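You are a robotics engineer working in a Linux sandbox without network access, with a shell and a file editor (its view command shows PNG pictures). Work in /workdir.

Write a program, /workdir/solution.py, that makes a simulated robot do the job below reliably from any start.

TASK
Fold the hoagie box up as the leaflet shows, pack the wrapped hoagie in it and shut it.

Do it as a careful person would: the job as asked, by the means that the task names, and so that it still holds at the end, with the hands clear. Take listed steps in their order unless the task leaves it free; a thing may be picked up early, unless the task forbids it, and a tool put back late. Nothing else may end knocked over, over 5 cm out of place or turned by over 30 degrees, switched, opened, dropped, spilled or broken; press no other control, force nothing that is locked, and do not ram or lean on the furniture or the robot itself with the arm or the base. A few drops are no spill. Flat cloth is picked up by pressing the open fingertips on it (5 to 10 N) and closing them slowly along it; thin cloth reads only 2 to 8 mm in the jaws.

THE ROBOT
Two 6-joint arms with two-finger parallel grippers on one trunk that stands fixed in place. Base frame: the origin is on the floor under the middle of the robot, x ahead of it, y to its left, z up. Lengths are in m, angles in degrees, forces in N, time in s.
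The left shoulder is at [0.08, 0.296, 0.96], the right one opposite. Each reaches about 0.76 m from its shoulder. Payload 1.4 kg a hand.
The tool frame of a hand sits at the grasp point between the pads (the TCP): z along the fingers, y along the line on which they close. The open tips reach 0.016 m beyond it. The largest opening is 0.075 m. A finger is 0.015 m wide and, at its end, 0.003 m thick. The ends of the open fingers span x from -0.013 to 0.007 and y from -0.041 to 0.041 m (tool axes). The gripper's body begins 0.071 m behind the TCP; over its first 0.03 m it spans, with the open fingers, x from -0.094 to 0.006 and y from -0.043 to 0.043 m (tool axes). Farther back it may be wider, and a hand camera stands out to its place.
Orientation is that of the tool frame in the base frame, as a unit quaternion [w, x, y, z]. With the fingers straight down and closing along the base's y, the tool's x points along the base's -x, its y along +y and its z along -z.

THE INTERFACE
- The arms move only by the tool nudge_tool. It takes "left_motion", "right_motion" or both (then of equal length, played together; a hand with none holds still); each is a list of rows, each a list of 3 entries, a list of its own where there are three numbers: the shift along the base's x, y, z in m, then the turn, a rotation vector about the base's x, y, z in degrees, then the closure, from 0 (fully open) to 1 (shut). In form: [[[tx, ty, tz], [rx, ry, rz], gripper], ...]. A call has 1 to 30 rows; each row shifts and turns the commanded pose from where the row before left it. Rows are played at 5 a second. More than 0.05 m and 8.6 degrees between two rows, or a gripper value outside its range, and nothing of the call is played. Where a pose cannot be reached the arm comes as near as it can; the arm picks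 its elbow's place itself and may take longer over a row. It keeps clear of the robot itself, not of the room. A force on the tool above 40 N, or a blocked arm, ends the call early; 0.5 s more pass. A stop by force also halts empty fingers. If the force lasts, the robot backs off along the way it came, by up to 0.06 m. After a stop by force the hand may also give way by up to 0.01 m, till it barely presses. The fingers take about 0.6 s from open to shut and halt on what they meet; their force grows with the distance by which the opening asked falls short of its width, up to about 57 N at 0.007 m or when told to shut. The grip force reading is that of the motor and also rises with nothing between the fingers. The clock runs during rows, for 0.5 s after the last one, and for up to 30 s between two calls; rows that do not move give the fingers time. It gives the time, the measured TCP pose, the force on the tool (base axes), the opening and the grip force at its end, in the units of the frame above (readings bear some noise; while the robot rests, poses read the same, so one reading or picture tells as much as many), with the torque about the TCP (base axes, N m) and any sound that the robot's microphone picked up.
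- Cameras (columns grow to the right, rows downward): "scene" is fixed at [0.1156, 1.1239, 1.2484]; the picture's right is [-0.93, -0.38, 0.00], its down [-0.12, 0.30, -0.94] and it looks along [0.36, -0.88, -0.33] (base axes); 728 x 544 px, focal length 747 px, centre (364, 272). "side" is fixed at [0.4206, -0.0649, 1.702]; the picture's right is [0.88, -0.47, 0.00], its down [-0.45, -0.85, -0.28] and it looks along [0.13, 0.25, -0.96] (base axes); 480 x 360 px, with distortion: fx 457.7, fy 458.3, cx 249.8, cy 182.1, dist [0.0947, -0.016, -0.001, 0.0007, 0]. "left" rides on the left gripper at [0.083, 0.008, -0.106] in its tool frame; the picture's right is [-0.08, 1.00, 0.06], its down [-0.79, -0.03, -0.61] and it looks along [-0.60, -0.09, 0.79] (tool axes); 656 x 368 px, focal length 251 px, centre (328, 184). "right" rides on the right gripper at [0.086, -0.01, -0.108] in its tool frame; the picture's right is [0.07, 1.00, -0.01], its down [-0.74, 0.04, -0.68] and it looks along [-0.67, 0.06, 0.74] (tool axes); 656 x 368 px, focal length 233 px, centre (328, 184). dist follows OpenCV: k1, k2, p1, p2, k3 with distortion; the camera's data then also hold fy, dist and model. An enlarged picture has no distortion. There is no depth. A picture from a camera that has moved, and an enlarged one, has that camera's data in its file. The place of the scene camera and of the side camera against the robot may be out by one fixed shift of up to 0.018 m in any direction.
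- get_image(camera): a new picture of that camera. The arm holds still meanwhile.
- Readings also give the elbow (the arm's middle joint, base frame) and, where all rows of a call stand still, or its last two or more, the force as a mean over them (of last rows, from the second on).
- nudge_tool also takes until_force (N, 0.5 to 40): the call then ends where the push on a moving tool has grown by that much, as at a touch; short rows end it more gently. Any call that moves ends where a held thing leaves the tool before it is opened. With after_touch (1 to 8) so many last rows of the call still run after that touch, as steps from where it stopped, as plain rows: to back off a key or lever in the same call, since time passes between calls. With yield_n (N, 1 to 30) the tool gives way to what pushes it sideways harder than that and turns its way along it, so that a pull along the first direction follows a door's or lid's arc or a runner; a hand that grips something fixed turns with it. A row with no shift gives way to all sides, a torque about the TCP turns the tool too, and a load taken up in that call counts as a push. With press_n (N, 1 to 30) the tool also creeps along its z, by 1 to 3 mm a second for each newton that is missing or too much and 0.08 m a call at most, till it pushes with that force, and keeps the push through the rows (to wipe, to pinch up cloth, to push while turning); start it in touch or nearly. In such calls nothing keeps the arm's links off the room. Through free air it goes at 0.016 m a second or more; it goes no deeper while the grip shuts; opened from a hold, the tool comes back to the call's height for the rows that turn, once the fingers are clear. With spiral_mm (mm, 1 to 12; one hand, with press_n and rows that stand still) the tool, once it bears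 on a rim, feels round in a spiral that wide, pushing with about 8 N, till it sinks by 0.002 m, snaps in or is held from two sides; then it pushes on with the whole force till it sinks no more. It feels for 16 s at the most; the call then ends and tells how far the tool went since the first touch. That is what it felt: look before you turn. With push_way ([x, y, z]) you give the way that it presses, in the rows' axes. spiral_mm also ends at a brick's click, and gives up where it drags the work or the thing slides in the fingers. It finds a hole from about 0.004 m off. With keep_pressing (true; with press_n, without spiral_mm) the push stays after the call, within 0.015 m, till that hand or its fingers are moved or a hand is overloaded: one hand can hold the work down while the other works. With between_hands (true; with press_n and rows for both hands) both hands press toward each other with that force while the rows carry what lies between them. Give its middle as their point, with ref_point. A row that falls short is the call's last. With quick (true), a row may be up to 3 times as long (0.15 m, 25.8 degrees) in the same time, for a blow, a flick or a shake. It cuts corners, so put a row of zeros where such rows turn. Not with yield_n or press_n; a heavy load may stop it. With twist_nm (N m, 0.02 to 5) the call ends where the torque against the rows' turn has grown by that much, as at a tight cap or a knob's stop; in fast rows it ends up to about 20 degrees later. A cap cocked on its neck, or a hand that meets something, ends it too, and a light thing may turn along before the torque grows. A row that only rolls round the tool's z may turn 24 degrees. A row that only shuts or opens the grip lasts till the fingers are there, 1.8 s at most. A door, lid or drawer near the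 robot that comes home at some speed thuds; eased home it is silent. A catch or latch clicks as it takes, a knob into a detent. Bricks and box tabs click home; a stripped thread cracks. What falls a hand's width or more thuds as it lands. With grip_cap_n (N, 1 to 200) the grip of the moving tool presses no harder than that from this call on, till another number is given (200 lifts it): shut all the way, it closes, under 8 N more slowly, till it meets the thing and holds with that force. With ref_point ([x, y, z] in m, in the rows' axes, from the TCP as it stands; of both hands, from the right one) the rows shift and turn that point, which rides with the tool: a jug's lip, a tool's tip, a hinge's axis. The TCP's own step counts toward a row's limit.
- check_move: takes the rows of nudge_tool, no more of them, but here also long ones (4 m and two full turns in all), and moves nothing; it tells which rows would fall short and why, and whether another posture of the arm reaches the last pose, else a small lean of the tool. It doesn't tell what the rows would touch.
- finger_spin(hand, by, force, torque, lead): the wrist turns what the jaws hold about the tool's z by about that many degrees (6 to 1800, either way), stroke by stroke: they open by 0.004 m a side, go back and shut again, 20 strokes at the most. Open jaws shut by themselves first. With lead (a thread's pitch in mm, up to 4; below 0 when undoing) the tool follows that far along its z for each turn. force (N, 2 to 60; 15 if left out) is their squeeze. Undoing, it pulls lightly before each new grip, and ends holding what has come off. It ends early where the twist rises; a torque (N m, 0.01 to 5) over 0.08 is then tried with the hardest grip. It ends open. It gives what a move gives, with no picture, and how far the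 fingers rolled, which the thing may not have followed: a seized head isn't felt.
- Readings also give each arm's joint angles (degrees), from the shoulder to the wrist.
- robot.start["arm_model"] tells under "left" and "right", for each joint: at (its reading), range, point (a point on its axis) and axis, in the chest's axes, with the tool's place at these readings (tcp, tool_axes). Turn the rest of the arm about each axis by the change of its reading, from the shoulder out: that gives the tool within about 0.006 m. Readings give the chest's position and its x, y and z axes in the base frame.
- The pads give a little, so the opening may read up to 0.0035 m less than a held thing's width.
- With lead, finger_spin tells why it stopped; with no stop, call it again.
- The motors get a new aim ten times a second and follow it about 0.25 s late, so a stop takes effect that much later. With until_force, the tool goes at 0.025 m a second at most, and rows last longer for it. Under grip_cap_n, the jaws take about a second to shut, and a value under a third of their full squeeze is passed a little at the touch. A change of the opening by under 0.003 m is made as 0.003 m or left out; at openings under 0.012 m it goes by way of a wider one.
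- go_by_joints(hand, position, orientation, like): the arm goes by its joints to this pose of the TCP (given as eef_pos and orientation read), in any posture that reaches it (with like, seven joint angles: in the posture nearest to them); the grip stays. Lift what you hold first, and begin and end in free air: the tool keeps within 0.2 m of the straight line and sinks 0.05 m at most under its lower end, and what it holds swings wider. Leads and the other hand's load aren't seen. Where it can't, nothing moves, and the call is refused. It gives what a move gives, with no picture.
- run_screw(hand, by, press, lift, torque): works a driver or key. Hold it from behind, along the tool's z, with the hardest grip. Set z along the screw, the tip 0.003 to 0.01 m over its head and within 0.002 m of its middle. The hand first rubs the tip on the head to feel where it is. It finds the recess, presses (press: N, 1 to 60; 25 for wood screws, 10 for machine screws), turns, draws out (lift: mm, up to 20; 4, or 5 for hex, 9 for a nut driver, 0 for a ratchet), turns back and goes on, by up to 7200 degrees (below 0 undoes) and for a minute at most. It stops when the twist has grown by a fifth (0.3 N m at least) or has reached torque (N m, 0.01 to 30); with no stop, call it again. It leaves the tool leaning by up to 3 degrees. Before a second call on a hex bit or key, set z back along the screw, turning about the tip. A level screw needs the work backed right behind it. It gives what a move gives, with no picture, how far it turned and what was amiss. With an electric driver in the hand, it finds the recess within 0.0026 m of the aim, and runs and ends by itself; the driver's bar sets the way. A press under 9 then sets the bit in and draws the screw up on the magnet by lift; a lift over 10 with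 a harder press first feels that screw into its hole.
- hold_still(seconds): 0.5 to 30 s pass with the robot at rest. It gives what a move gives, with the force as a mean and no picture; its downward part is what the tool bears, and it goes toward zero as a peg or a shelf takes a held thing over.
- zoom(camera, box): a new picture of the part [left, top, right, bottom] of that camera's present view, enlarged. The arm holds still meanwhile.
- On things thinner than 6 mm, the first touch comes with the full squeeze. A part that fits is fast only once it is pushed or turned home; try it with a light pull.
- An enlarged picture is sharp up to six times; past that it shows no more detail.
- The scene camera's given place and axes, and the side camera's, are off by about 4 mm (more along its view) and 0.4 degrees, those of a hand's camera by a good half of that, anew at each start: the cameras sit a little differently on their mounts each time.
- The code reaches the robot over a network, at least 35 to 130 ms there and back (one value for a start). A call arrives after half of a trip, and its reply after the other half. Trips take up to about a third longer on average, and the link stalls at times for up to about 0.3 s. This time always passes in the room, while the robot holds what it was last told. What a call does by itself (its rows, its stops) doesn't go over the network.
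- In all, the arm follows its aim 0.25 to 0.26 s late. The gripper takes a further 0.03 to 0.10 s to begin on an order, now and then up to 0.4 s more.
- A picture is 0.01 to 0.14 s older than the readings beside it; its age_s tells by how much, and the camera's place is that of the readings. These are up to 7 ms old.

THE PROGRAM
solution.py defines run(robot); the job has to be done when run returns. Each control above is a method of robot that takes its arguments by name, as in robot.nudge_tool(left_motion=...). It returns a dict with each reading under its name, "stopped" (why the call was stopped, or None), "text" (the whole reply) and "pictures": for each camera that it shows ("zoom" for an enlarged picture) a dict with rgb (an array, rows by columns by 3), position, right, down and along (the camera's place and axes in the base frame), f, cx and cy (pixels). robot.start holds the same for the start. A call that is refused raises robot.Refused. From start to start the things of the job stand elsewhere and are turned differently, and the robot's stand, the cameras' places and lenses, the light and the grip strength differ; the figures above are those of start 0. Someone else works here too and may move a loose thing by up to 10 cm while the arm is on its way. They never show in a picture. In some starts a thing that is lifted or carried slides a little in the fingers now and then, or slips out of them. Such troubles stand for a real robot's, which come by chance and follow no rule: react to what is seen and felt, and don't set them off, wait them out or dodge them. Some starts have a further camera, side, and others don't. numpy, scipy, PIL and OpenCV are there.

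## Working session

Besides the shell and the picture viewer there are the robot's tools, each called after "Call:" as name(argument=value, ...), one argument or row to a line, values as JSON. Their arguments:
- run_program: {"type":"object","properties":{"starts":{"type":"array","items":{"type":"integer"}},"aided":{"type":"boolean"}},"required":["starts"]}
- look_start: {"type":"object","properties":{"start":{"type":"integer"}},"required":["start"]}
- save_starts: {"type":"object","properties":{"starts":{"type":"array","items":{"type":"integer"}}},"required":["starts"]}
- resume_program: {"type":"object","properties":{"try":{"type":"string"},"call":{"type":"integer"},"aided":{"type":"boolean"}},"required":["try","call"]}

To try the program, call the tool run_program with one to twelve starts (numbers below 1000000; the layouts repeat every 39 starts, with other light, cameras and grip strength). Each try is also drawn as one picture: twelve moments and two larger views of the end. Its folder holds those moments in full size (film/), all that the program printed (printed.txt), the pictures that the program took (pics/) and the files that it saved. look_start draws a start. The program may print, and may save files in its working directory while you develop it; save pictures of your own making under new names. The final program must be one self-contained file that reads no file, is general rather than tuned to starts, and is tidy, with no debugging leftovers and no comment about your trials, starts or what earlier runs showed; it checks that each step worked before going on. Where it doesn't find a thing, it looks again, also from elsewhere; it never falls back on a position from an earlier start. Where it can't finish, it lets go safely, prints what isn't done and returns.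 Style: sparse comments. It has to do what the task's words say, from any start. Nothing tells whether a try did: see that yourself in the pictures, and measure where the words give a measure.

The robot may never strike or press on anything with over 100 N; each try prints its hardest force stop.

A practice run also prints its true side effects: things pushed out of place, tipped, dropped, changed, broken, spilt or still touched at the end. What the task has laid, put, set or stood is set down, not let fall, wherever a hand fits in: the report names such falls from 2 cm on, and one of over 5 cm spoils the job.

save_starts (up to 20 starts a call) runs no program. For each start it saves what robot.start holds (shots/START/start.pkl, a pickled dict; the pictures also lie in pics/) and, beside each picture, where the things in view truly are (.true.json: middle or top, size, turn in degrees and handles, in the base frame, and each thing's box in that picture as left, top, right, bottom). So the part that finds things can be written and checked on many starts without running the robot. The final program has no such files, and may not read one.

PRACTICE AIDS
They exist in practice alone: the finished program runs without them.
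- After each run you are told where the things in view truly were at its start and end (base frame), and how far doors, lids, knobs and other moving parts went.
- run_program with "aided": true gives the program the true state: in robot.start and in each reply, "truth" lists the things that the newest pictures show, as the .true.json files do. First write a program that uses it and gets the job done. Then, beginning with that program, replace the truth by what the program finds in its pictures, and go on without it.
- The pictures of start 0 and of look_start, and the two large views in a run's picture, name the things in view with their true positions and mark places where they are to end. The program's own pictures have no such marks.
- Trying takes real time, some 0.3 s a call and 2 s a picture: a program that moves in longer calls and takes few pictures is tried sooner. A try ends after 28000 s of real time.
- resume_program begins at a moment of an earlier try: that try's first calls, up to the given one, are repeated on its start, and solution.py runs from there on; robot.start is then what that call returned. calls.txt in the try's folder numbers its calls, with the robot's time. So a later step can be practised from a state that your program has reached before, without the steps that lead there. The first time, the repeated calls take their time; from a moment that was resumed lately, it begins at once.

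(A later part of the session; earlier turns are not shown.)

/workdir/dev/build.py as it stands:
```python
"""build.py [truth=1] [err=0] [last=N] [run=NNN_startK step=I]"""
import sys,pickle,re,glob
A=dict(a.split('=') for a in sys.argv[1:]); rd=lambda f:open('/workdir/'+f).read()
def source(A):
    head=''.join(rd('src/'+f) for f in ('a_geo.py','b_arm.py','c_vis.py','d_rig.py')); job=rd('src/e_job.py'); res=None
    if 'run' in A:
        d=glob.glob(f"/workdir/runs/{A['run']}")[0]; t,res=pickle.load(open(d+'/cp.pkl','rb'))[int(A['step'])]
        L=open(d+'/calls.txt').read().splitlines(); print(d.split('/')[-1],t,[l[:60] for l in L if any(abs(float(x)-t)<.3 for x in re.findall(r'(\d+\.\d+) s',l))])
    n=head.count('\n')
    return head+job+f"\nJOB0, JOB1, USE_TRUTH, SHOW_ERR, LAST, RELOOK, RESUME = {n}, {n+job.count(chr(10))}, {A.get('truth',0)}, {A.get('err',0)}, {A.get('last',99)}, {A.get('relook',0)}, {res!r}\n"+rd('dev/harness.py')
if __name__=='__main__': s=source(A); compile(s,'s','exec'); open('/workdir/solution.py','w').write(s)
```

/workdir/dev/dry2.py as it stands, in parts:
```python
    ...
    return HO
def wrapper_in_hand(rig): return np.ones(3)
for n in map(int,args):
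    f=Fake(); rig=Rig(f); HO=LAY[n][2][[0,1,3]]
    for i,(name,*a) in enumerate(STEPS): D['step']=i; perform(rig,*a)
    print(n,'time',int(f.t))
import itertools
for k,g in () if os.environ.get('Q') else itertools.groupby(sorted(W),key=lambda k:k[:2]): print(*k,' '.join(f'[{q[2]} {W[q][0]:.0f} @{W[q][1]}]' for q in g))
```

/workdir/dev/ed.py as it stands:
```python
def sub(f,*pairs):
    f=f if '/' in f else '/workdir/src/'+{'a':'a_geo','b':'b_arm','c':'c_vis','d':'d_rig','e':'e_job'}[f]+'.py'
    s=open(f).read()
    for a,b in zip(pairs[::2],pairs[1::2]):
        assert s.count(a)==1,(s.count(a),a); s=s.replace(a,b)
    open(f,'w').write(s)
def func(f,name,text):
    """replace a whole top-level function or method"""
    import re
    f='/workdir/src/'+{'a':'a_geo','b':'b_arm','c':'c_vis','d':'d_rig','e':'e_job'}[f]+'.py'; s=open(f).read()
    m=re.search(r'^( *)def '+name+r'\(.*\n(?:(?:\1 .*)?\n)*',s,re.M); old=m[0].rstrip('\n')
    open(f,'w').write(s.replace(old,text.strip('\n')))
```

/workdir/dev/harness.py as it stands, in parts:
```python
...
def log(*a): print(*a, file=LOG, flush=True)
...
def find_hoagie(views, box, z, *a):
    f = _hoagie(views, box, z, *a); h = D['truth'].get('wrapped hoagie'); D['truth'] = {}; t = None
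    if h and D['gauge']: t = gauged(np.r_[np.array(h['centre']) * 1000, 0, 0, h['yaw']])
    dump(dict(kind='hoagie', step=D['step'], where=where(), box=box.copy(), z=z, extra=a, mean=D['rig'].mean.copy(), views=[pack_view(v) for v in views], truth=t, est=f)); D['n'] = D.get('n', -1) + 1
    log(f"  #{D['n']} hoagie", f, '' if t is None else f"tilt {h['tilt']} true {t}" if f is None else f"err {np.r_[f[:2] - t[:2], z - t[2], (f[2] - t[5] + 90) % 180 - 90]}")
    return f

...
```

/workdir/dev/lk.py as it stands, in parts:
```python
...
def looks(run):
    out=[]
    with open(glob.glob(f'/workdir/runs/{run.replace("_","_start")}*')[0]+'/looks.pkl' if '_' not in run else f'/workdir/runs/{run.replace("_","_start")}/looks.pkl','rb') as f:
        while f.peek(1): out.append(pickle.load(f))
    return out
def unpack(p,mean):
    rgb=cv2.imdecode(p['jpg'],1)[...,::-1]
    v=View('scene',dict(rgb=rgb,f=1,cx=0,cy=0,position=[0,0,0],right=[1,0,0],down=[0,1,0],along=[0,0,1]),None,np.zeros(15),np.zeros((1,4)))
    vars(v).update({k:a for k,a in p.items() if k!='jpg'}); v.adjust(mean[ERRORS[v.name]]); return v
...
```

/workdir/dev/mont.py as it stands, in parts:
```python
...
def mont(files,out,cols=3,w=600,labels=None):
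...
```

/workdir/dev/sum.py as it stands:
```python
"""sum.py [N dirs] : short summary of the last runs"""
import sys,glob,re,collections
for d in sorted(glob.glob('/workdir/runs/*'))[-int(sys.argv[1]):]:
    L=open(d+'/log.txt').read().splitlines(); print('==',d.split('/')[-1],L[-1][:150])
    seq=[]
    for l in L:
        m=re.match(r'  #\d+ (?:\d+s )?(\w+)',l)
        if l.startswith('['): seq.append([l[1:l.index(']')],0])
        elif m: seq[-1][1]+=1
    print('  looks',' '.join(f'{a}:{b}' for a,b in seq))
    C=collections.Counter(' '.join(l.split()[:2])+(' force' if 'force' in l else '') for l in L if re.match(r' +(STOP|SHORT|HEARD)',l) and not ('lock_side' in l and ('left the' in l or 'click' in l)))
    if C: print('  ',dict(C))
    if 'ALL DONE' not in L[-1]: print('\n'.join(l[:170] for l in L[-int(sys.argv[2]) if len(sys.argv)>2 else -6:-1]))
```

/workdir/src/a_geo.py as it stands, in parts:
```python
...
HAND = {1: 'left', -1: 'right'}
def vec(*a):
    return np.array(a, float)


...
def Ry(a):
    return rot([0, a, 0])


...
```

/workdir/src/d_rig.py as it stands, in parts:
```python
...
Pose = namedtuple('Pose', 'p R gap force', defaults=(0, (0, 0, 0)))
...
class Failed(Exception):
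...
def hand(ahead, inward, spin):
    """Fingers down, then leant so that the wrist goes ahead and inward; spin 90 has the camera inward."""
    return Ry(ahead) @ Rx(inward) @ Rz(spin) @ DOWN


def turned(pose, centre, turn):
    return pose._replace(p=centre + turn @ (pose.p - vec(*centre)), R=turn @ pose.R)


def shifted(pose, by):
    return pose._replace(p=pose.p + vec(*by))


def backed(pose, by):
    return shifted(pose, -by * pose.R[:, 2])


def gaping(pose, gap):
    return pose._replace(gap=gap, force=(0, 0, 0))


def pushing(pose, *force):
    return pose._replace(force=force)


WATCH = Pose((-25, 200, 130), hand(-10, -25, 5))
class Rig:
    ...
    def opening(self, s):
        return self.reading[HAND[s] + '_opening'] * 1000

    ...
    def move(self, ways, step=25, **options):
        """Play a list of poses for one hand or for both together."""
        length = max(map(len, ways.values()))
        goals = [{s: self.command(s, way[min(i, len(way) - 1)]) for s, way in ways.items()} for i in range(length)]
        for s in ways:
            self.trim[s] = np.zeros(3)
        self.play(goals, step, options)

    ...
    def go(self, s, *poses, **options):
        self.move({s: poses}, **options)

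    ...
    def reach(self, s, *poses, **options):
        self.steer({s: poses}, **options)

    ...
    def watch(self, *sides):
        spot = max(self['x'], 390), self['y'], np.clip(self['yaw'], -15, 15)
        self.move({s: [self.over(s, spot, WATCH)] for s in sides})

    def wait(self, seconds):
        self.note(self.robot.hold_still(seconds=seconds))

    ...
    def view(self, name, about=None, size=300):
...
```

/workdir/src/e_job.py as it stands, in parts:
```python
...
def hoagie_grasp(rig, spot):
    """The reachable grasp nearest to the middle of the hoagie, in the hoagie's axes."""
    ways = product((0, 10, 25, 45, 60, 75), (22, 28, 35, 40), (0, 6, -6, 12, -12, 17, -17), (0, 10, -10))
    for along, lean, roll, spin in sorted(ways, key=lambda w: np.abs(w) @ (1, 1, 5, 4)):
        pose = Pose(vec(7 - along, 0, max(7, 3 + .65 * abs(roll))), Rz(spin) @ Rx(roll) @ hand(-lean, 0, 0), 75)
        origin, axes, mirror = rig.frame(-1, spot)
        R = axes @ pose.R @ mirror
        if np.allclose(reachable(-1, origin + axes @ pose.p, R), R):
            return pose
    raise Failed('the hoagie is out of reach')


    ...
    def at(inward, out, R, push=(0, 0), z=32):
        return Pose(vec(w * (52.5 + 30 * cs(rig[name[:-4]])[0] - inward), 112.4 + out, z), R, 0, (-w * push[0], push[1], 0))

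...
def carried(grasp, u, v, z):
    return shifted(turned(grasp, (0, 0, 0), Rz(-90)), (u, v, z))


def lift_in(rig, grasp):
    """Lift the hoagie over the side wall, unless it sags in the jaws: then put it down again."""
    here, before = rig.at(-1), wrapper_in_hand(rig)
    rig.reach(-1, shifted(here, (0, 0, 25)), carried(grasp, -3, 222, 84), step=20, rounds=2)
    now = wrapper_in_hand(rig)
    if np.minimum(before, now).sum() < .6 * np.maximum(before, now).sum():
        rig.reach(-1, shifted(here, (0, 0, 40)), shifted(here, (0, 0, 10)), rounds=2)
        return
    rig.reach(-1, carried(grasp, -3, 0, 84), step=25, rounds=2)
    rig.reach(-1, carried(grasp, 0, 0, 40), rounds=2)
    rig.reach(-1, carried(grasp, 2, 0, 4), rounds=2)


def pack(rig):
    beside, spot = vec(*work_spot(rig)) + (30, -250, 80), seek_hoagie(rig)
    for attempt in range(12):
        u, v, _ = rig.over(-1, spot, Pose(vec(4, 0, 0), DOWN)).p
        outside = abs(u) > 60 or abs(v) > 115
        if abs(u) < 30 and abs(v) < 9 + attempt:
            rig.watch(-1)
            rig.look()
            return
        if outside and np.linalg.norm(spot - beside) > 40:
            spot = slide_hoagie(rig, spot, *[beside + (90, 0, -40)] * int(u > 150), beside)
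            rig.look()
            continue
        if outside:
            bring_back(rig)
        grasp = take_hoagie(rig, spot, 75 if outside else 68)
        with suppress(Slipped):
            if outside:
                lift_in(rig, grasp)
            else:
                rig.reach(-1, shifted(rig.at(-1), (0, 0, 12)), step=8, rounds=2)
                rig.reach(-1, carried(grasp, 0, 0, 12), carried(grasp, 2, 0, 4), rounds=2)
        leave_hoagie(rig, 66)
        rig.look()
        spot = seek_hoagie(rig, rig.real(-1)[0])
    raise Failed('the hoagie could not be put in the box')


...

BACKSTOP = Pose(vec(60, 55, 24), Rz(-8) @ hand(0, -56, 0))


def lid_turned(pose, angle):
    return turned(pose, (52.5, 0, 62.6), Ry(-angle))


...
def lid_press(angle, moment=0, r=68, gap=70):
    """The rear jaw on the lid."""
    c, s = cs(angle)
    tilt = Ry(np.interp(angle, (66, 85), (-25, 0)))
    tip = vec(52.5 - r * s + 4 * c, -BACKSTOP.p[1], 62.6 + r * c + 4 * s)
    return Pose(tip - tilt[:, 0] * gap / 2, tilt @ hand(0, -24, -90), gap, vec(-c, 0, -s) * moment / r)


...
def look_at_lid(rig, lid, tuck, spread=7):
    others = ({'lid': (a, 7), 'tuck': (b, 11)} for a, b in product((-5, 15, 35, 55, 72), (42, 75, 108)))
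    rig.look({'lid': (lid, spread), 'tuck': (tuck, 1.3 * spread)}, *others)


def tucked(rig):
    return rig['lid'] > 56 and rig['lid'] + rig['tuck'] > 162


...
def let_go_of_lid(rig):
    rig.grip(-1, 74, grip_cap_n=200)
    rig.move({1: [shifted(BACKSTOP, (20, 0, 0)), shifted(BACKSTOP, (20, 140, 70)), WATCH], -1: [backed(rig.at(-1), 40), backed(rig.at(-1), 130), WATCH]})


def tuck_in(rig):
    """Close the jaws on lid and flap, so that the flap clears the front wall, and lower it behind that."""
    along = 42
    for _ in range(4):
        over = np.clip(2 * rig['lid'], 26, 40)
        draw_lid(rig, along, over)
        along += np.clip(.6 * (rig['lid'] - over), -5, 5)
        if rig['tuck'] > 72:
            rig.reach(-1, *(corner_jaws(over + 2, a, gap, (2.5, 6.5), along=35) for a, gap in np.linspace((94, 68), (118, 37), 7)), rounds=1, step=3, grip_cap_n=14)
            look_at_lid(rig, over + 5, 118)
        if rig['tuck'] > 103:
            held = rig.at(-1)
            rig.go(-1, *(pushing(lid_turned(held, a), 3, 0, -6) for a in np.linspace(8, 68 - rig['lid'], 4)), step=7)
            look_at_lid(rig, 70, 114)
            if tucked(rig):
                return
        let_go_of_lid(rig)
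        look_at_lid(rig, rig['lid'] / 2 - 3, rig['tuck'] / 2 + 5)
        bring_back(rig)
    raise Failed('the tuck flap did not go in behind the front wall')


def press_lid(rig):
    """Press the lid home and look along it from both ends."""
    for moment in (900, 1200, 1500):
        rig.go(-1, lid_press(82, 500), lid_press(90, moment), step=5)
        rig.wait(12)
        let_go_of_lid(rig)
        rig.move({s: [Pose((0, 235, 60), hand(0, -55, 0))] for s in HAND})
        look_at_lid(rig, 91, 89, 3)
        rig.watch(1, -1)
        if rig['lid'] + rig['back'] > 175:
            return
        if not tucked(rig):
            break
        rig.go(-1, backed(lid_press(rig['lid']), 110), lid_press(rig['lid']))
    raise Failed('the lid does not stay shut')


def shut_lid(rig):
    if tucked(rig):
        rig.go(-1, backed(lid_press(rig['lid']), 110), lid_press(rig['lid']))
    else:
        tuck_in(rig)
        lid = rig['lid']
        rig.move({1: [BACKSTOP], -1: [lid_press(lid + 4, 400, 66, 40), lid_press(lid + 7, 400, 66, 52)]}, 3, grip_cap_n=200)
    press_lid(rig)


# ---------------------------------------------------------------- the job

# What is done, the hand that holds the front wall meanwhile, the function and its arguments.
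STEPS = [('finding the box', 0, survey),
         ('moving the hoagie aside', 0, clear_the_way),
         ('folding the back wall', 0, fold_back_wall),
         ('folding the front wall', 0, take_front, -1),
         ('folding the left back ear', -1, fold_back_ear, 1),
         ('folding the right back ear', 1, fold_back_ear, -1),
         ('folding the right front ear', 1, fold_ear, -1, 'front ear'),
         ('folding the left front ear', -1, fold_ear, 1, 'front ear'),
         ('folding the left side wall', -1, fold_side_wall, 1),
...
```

```bash
cd /workdir; python dev/sum.py 4; for s in 2 4 21 35; do echo == $s; sed -n '/^\[13\]/,$p' runs/089_start$s/log.txt | cut -c1-150; grep RAISE runs/089_start$s/log.txt; done; cat dev/tr.py dev/tp.py | head -40
```

```text
== 089_start2 ALL DONE 678s
  looks 0:1 1:3 2:7 3:3 4:4 5:5 6:1 7:3 8:5 9:3 10:6 11:1 12:1 13:4
   {'STOP tuck_in:785': 1}
== 089_start21 ALL DONE 728s
  looks 0:1 1:3 2:7 3:3 4:4 5:6 6:1 7:4 8:5 9:5 10:13 11:1 12:1 13:4
   {'SHORT drag:164': 1}
== 089_start35 ALL DONE 756s
  looks 0:1 1:3 2:7 3:3 4:4 5:5 6:1 7:3 8:5 9:4 10:17 11:1 12:1 13:4
   {'STOP tuck_in:785': 1}
== 089_start4 ALL DONE 750s
  looks 0:1 1:3 2:8 3:3 4:4 5:5 6:1 7:4 8:4 9:5 10:8 11:1 12:1 13:4
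   {'STOP tuck_in:785': 1}
== 2
[13] shutting the lid
  #65 631s look_at_lid:749 L=20 T=96
  #66 636s look_at_lid:749 T=116 ERR L-4 T-7
    STOP tuck_in:785 stopped in row 16 (right hand): the held thing left the tool; the commanded
  #67 646s look_at_lid:749 L=70 T=120 ERR y-3
  #68 674s look_at_lid:749 x=372 yaw=6 L=88 T=89
ALL DONE 678s
== 4
[13] shutting the lid
  #68 700s look_at_lid:749 L=18 T=95
  #69 706s look_at_lid:749 L=22 T=116 ERR T-6
    STOP tuck_in:785 stopped in row 16 (right hand): the held thing left the tool; the commanded
  #70 716s look_at_lid:749 x=403 L=71 ERR L-5
  #71 745s look_at_lid:749 x=385 yaw=5 L=87 T=89
ALL DONE 750s
== 21
[13] shutting the lid
  #74 684s look_at_lid:749 y=15 L=29 T=89
  #75 690s look_at_lid:749 L=35 T=104
  #76 696s look_at_lid:749 L=70 T=112 ERR T-4
  #77 724s look_at_lid:749 x=378 yaw=2 L=92 T=89 ERR L-4
ALL DONE 728s
== 35
[13] shutting the lid
  #78 710s look_at_lid:749 L=21 T=98
  #79 715s look_at_lid:749 T=116 ERR L-5 T-5
    STOP tuck_in:785 stopped in row 19 (right hand): the held thing left the tool; the commanded
  #80 724s look_at_lid:749 x=440 y=11 F=91 L=69
  #81 752s look_at_lid:749 x=414 y=8 yaw=8 F=88 L=91 T=89
ALL DONE 756s
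"""tr.py RUN t0 t1 [l|r|lr] keys: fingertips in box axes after each call; key X gives the box's true place"""
import sys; A=sys.argv[1:]; sys.argv=sys.argv[:1]; sys.path.insert(0,'/workdir/dev')
from lk import *
T=pickle.load(open(f"/workdir/runs/{A[0].replace('_','_start')}/trace.pkl",'rb')); keys=A[4].split(',') if len(A)>4 else []
for step,w,r,mean,table in T:
    if float(A[1])<=r['t']<=float(A[2]):
        g=Rig.__new__(Rig); g.mean,g.table,g.reading,g.gap=mean,table,r,{1:0,-1:0}; tr={t['name'].replace('hoagie box ',''):t for t in r.get('truth',[])}
        b=tr.get('hoagie box'); X=[np.r_[np.array(b['centre'])*1000,b['yaw']+90,b.get('tilt',0)]] if b and 'X' in keys else []
        print(f"{r['t']:.0f} {w.split(':')[-1]}",*[f"{g.at(s).p} g{g.opening(s):.0f}" for s in HAND if HAND[s][0] in A[3]],*[f"{v[1]}={tr[v[0]]['now']:.0f}" for v in TN.values() if v[1] in keys and v[0] in tr],*X)
"""tp.py RUN t0 t1 l|r PANEL keys: both jaw tips in the flat coordinates of a panel (true state)"""
import sys; A=sys.argv[1:]; sys.argv=sys.argv[:1]; sys.path.insert(0,'/workdir/dev')
import build,pickle,zlib,base64
exec(compile(build.source({}).replace("open('log.txt', 'w')","sys.stdout"),'s','exec'))
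d=f"/workdir/runs/{A[0].replace('_','_start')}"; T=pickle.load(open(d+'/trace.pkl','rb')); cp=pickle.load(open(d+'/cp.pkl','rb'))
D['gauge']=pickle.loads(zlib.decompress(base64.b64decode(cp[max(cp)][1])))[2]; s=1 if A[3]=='l' else -1
name='base' if A[4]=='base' else KEYS[SHORT.index(A[4])]; keys=A[5].split(',') if len(A)>5 else []
for step,w,r,mean,table in T:
    if float(A[1])<=r['t']<=float(A[2]):
        g=Rig.__new__(Rig); g.mean,g.table,g.reading=mean,table,r; t=true_state({t['name'].replace('hoagie box ',''):t for t in r.get('truth',[])},mean[:N_BOX])
        if t is None: continue
        t=gauged(t); F=panel_frames(t); k=list(PANELS).index(name); tip,R=g.real(s); t[2]-=table
        tips=[(tip+R[:,1]*e*g.opening(s)/2-F[1][k])@F[0][k] for e in ((1,-1) if g.opening(s)>5 else (0,))]
        print(f"{r['t']:.0f} {w.split(':')[-1]}",*tips,*[f'{q}={t[SHORT.index(q)]:.0f}' for q in keys])
```

```bash
cd /workdir && python dev/tp.py 089_4 700 745 r base L,T,F,B,x,yaw,pit; echo; python dev/tp.py 089_4 700 745 l base | tr '\n' ' '; echo; python dev/tp.py 089_21 690 724 r base L,T,F,B,x,yaw,pit; echo;  python dev/tp.py 089_35 715 750 r base L,T,F,B,x,yaw,pit; python - <<'E'
import cv2,glob
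f=sorted(glob.glob('/workdir/runs/089_start4/pics/*.png'))[-3:]; g=sorted(glob.glob('/workdir/runs/089_start21/pics/*.png'))[-3:]
import sys; sys.path.insert(0,'/workdir/dev'); from mont import mont
mont([cv2.imread(a) for a in f+g],'/workdir/view/m.png',3,480,['']*6)
E
```

```text
700 764 [-25 52 141] [50 52 145] L=18 T=95 F=90 B=91 x=399 yaw=0 pit=-0
706 781 [-17 55 126] [28 55 126] L=21 T=116 F=90 B=91 x=400 yaw=0 pit=-0
714 785 [-42 53 64] [-18 52 92] L=70 T=114 F=90 B=90 x=402 yaw=-0 pit=0
716 785 [-42 52 61] [-19 52 88] L=71 T=114 F=91 B=90 x=403 yaw=-0 pit=0
722 818 [-52 53 63] [-2 52 76] L=78 T=98 F=87 B=91 x=393 yaw=2 pit=-0
724 798 [-54 52 62] [16 46 65] L=86 T=93 F=88 B=91 x=385 yaw=5 pit=-0
738 769 [-55 52 62] [18 45 65] L=87 T=92 F=87 B=91 x=385 yaw=5 pit=-0
743 770 [-28 -202 127] L=87 T=113 F=89 B=91 x=385 yaw=5 pit=0
745 801 [-8 -238 57] L=87 T=113 F=89 B=91 x=385 yaw=5 pit=0

700 764 [60 54 25] 706 781 [59 54 25] 714 785 [60 54 25] 716 785 [59 53 22] 722 818 [71 51 23] 724 798 [81 45 23] 738 769 [81 45 23] 743 770 [10 198 129] 745 801 [38 230 59] 
696 785 [-43 51 70] [-11 50 89] L=70 T=112 F=90 B=91 x=384 yaw=-0 pit=0
701 818 [-63 50 59] [-12 49 67] L=90 T=90 F=89 B=91 x=376 yaw=2 pit=-0
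704 798 [-78 50 63] [-9 47 64] L=92 T=88 F=89 B=91 x=377 yaw=2 pit=-0
717 769 [-83 50 63] [-8 47 64] L=92 T=88 F=89 B=91 x=378 yaw=2 pit=-0
722 770 [-26 -199 129] L=92 T=108 F=90 B=91 x=378 yaw=2 pit=0
724 801 [-5 -235 58] L=92 T=108 F=90 B=91 x=378 yaw=2 pit=0

722 785 [-43 55 68] [-22 54 98] L=68 T=114 F=91 B=90 x=440 yaw=-1 pit=-0
724 785 [-44 54 64] [-23 54 93] L=69 T=114 F=91 B=90 x=440 yaw=-1 pit=-0
730 818 [-52 54 65] [-2 52 77] L=80 T=97 F=88 B=90 x=434 yaw=2 pit=-0
732 798 [-51 53 62] [18 45 65] L=92 T=88 F=87 B=90 x=421 yaw=6 pit=0
745 769 [-53 53 62] [19 45 64] L=92 T=88 F=85 B=90 x=421 yaw=6 pit=-0
```

View /workdir/view/m.png

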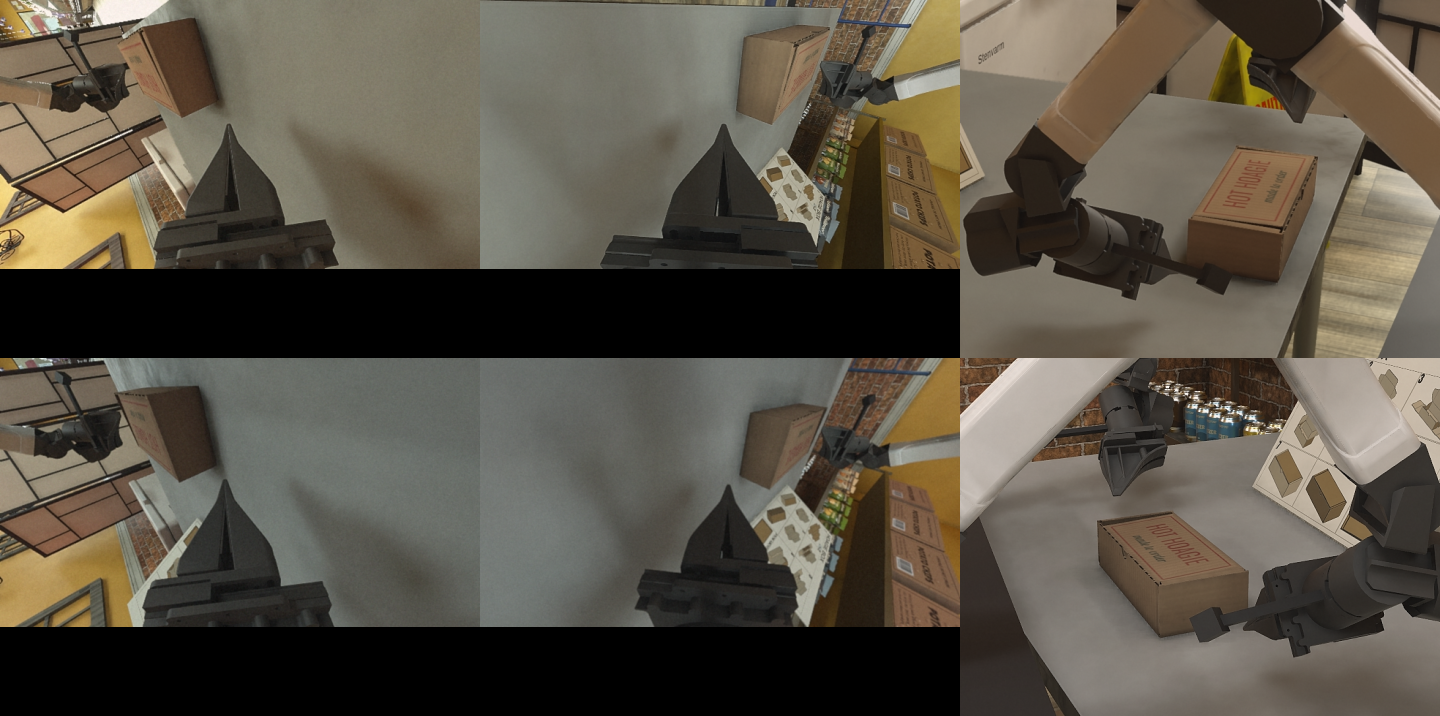

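```bash
cd /workdir && python - <<'E'
import sys,re; sys.path.insert(0,'dev')
from ed import *
sub('e',"""            held = rig.at(-1)
            rig.go(-1, *(pushing(lid_turned(held, a), 3, 0, -6) for a in np.linspace(8, 68 - rig['lid'], 4)), step=7)
            look_at_lid(rig, 70, 114)""","""            u, _, z = jaw_tip(rig, -1) - LID_HINGE
            angles = np.linspace(8, np.degrees(np.arctan2(z - 3, -u)), 4)
            rig.go(-1, *(pushing(lid_turned(rig.at(-1), a), 3, 0, -6) for a in angles), step=7)
            look_at_lid(rig, 69, 114)""",
"""hand(0, -56, 0))
""","""hand(0, -56, 0))
LID_HINGE = vec(52.5, 0, 62.6)
""","turned(pose, (52.5, 0, 62.6), Ry(-angle))","turned(pose, LID_HINGE, Ry(-angle))",
"def tuck_in(",'''def jaw_tip(rig, which):
    """The tip of the right hand's front (-1) or rear (1) jaw."""
    here = rig.at(-1)
    return here.p + which * here.R[:, 1] * rig.opening(-1) / 2


def tuck_in(''')
func('e','press_lid','''
def push_lid_down(rig):
    """Roll the front jaw out from behind the front wall while the rear one keeps the lid from rising, then push."""
    here = pushing(gaping(rig.at(-1), rig.opening(-1) + 2), 2, 0, -5.5)
    tilt = np.degrees(np.arctan2(here.R[2, 1], here.R[0, 1]))
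    rig.go(-1, *(turned(here, jaw_tip(rig, 1), Ry(k * (tilt - 14))) for k in (.5, 1)), step=3, grip_cap_n=200)
    rig.move({1: [BACKSTOP], -1: [lid_press(75, 420, 68, 54)]}, 3)
    rig.go(-1, lid_press(82, 500), lid_press(90, 900), step=5)
    rig.wait(8)
    let_go_of_lid(rig)
    look_at_lid(rig, 91, 89, 3)
''')
func('e','shut_lid','''
def shut_lid(rig):
    """Tuck the flap in, press the lid home at its front edge and look along it from both ends."""
    if not tucked(rig):
        tuck_in(rig)
        push_lid_down(rig)
    for moment in (1000, 1400, 1800):
        if not tucked(rig):
            break
        above = lid_press(rig['lid'] - 6, 0, 86, 0)
        rig.go(-1, backed(above, 60), above)
        rig.go(-1, lid_press(90, moment, 86, 0), step=5)
        rig.wait(6)
        rig.go(-1, above, backed(above, 60), WATCH)
        rig.move({s: [Pose((0, 235, 60), hand(0, -55, 0))] for s in HAND})
        look_at_lid(rig, 91, 89, 3)
        rig.watch(1, -1)
        if rig['lid'] + rig['back'] > 175:
            return
    raise Failed('the lid does not stay shut')
''')
E
Q=1 python dev/dry2.py 8; for s in 2 4 21 35; do grep ERR runs/089_start$s/log.txt | awk -v s=$s '{i=index($0,"ERR"); print $3, s $1, substr($0,i+4)}'; done | sort -t: -k2 -n | awk '{if($1!=p){printf "\n%s ",$1; p=$1}; $1=""; printf "|%s",$0}'; echo; for s in 21 35; do sed -n '/^\[10\]/,/^\[11\]/p' runs/089_start$s/log.txt | cut -c1-100; done
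```

```text
8 time 486

take_blank:206 | 21#19 y-4 L-5| 4#19 y+3
fold_back_wall:293 | 2#23 y-3 L+5 lbe+7
rock_back:330 | 21#24 y-3| 35#22 y+3
take_front:367 | 35#23 rbe-11| 4#25 lbe+8 rbe-9
take_front:376 | 35#24 rbe-11| 4#26 rbe-9
fold_ear:423 | 4#29 rbe-8 lbe?
flatten_wing:447 | 2#27 B-4 L+7| 35#25 L+6 rbe-10| 4#27 rbe-9
start_side_wall:474 | 35#48 x+3 y+4
start_side_wall:487 | 2#43 T+4| 35#41 y-3 lt+8| 4#43 lt+8
right_back_wall:500 | 2#44 T-5| 35#42 y-3 lw-8 lt+7
lock_side_wall:539 | 2#52 L+4
fold_back_ear:575 | 4#28 rbe-8
fold_back_ear:581 | 35#28 y-3| 4#30 rbe-8
look_at_lid:749 | 2#66 L-4 T-7| 2#67 y-3| 21#76 T-4| 21#77 L-4| 35#79 L-5 T-5| 4#69 T-6| 4#70 L-5
[10] packing the hoagie
  #55 hoagie [615 -180 10] err [-4 1 0 1]
  #56 hoagie [614 -184 10] err [-4 -4 0 1]
  #57 hoagie [423 -241 80] err [1 -4 0 1]
  #58 504s pack:626 T=-0
  #59 hoagie [423 -241 80] err [1 -4 0 1]
  #61 hoagie [424 -239 80] err [1 -5 0 1]
  #62 hoagie [424 -239 80] err [1 -5 0 1]
  #64 hoagie [424 -235 80] err [1 -4 0 1]
  #65 hoagie [424 -235 79] err [1 -4 0 1]
  #67 hoagie [423 -233 79] err [1 -5 0 1]
  #68 hoagie [423 -233 79] err [1 -6 0 1]
  #69 586s pack:638 B=89 L=-12
  #70 hoagie [396 17 87] err [1 -2 -3 -0]
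[11] folding the wings
[10] packing the hoagie
  #52 465s leave_front:389 ri=98
  #53 hoagie [665 -184 14] err [-0 -3 0 -0]
  #54 hoagie [665 -184 14] err [-0 -3 0 -0]
  #55 hoagie [469 -240 85] err [3 -2 0 6]
  #57 hoagie [469 -241 86] err [3 -3 0 7]
  #59 hoagie [469 -240 87] err [1 -7 0 1]
  #60 hoagie [469 -240 87] err [1 -7 0 1]
  #62 hoagie [471 -235 89] err [-0 -6 0 1]
  #63 hoagie [471 -235 89] err [-0 -5 0 1]
  #65 hoagie [472 -229 89] err [1 -4 0 0]
  #66 hoagie [472 -230 89] err [1 -5 0 0]
  #68 hoagie [473 -223 89] err [1 -3 0 1]
  #69 hoagie [473 -227 89] err [1 -7 0 1]
  #71 hoagie [473 -221 89] err [2 -5 0 0]
  #72 hoagie [472 -221 90] err [1 -5 0 1]
  #73 611s pack:638 L=-15
  #74 hoagie [438 7 93] err [-0 -2 -3 2]
[11] folding the wings
```

```bash
cd /workdir && cat > dev/hg.py <<'E'
"""hg.py RUN..: the hoagie in the hand while it is lifted in: tilt, centre - TCP (y, z), hand lean, opening"""
import sys,pickle,numpy as np
from scipy.spatial.transform import Rotation
for run in sys.argv[1:]:
    tr=pickle.load(open(f"/workdir/runs/{run.replace('_','_start')}/trace.pkl",'rb')); print(run,end=''); pw=''
    for i,(st,w,r,m,tb) in enumerate(tr):
        if w.startswith('lift_in') and tr[i+1][1]!=w or w.startswith('take_h') and tr[i+1][1].startswith('lift_in'):
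            q=r['right_orientation']; R=Rotation.from_quat([*q[1:],q[0]]).as_matrix()
            for t in r.get('truth',[]):
                if t['name']=='wrapped hoagie':
                    d=1000*(np.array(t['centre'])-r['right_eef_pos']); print('\n  '*w.startswith('take')+f"[{t['tilt']} {d[1]:.0f},{d[2]:.0f} l{np.degrees(np.arccos(-R[2,2])):.0f} g{1000*r['right_opening']:.0f}]",end='')
    print()
E
python dev/hg.py 089_21 089_35 089_2 089_4; grep -n "get_image" runs/089_start35/calls.txt | awk -F'[ :]+' '{print}' | sed -n '/ 4[89][0-9]\.[0-9] s/p;/ 5[012][0-9]\.[0-9] s/p' | grep right | cut -c1-80 | head; ls runs/089_start35/pics | wc -l;  ls runs/089_start35/pics | tail -2
```

```text
089_21
  [0 3,7 l20 g48][12 3,4 l20 g46][8 3,4 l20 g46]
  [0 4,7 l20 g48][9 4,5 l20 g45][8 4,6 l20 g45]
  [0 3,7 l20 g48][11 4,4 l20 g46][9 4,5 l20 g46]
  [0 5,7 l20 g48][7 6,4 l20 g46][6 8,4 l19 g46][6 9,4 l18 g46][2 8,5 l19 g46]
089_35
  [1 3,3 l23 g49][11 2,-1 l23 g46][8 4,-0 l22 g46]
  [0 6,3 l23 g47][12 7,-3 l22 g44][6 8,-3 l22 g44]
  [0 4,2 l23 g47][13 4,-3 l22 g47][6 5,-3 l22 g47]
  [0 4,4 l23 g48][9 4,2 l22 g45][8 5,3 l22 g45]
  [0 4,1 l23 g49][7 5,-5 l22 g44][6 6,-4 l22 g44]
  [0 5,4 l23 g47][1 5,4 l22 g44][2 10,2 l21 g44][1 10,2 l21 g44][1 10,3 l21 g44]
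089_2
  [0 5,-0 l24 g49][1 3,-2 l23 g46][1 -3,-4 l24 g46][1 -3,-4 l24 g46][1 -3,-3 l24 g46]
089_4
  [0 5,2 l24 g49][17 4,-1 l23 g46][8 5,-2 l22 g46]
  [1 3,1 l24 g49][7 1,-0 l23 g46][6 5,-1 l22 g46][6 5,-1 l22 g46][4 6,-1 l22 g46]
524
694_zoom.json
694_zoom.png
```

```bash
cd /workdir && python - <<'E'
import sys,glob,cv2,re,numpy as np; sys.path.insert(0,'/workdir/dev'); from mont import mont
def red(f):
    l=np.log(cv2.GaussianBlur(cv2.imread(f).astype(np.float32),(0,0),.9)+6); return l[...,2]-l[...,1]
def cen(r):
    m=(r[:250,220:440]>np.median(r)+.4); rows=np.nonzero(m)[0]; return np.percentile(rows,(5,50)),m.sum()
ims=[]
for s in (21,35,4,2):
    F=sorted(glob.glob(f'runs/089_start{s}/pics/*.png')); N=[f.split('_')[-1][:-4] for f in F]
    lone=[F[i] for i in range(len(F)//2,len(F)) if N[i]=='right' and N[i-1]!='left']
    o=[]
    for a,b in zip(lone[::2],lone[1::2]):
        (ca,na),(cb,nb)=cen(red(a)),cen(red(b)); o.append(f"{ca}{cb-ca} {nb/na:.2f}")
    print(s,*o); ims+=[cv2.imread(f) for f in lone[:2]]
mont(ims[:4],'/workdir/view/m.png',4,360,['']*4)
E
```

```text
21 [107. 152.][-38. -25.] 1.19 [110. 154.][-31. -20.] 1.18 [110. 154.][-37. -24.] 1.18 [112. 155.][-24. -16.] 1.14
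35 [ 70.85 141.  ][-37.85 -31.  ] 1.12 [ 91. 150.][-45. -31.] 1.03 [ 81. 143.][-47. -33.] 1.11 [ 84. 145.][-37. -25.] 1.13 [ 78. 140.][-26. -19.] 0.97 [ 89. 149.][-1. -1.] 0.99
4 [ 61. 127.][-47. -31.] 1.01 [ 53. 121.][-24. -17.] 1.05
2 [ 98. 147.][-2. -1.] 0.99
```

View /workdir/view/m.png

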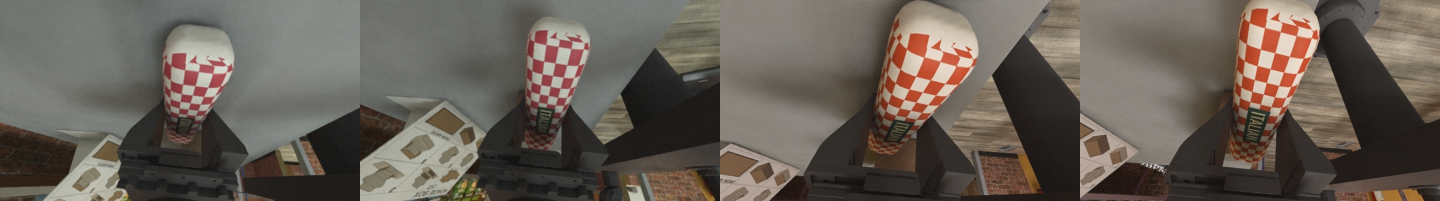

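```bash
cd /workdir && python - <<'E'
import sys,re; sys.path.insert(0,'dev')
from ed import *
func('e','wrapper_in_hand','''
def wrapper_in_hand(rig):
    """The rows of the right camera's picture in which the wrapper's red begins, has its middle and ends."""
    red = rig.view('right').red
    rows = np.nonzero(red[:250, 220:440] > np.median(red) + .4)[0]
    return np.percentile(np.r_[0, rows], (5, 50, 95))
''')
func('e','lift_in','''
def lift_in(rig, grasp):
    """Lift the hoagie over the side wall, unless it sags in the jaws: then put it down again."""
    here, before = rig.at(-1), wrapper_in_hand(rig)
    rig.reach(-1, shifted(here, (0, 0, 20)), carried(grasp, -3, 240, 35), carried(grasp, -3, 228, 90), step=20, rounds=2)
    if abs(wrapper_in_hand(rig) - before).max() > 42:
        rig.reach(-1, carried(grasp, -3, 245, 35), shifted(here, (0, 0, 8)), rounds=2)
        return
    rig.reach(-1, carried(grasp, -3, 0, 90), step=25, rounds=2)
    rig.reach(-1, carried(grasp, 0, 3, 40), rounds=2)
    rig.reach(-1, carried(grasp, 2, 3, 4), rounds=2)
''')
sub('e',"vec(7 - along, 0, max(7,","vec(2 - along, 0, max(7,","carried(grasp, 0, 0, 12), carried(grasp, 2, 0, 4)","carried(grasp, 0, 3, 12), carried(grasp, 2, 3, 4)","(30, -250, 80)","(25, -255, 84)")
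E
python - <<'E'
import sys; sys.argv=sys.argv[:1]; sys.path.insert(0,'/workdir/dev')
from lk import *
for s in (2,4,15):
    L=looks(f'088_{s}'); i=[k for k,r in enumerate(L) if r['kind']=='box' and r['where'].startswith('carry_in')][0]; o=[]
    for r in L[i:i+2]:
        red=unpack([p for p in r['views'] if p['name']=='right'][0],r['mean']).red; o.append(np.percentile(np.nonzero(red[:250, 220:440] > np.median(red) + .4)[0],(5,50,95)))
    print(s,o[1]-o[0])
E
Q=1 python dev/dry2.py 8; python dev/build.py truth=0 err=1
```

```text
2 [28 16 -21]
4 [0 -2 -4]
15 [0 -2 -7]
8 time 487
```

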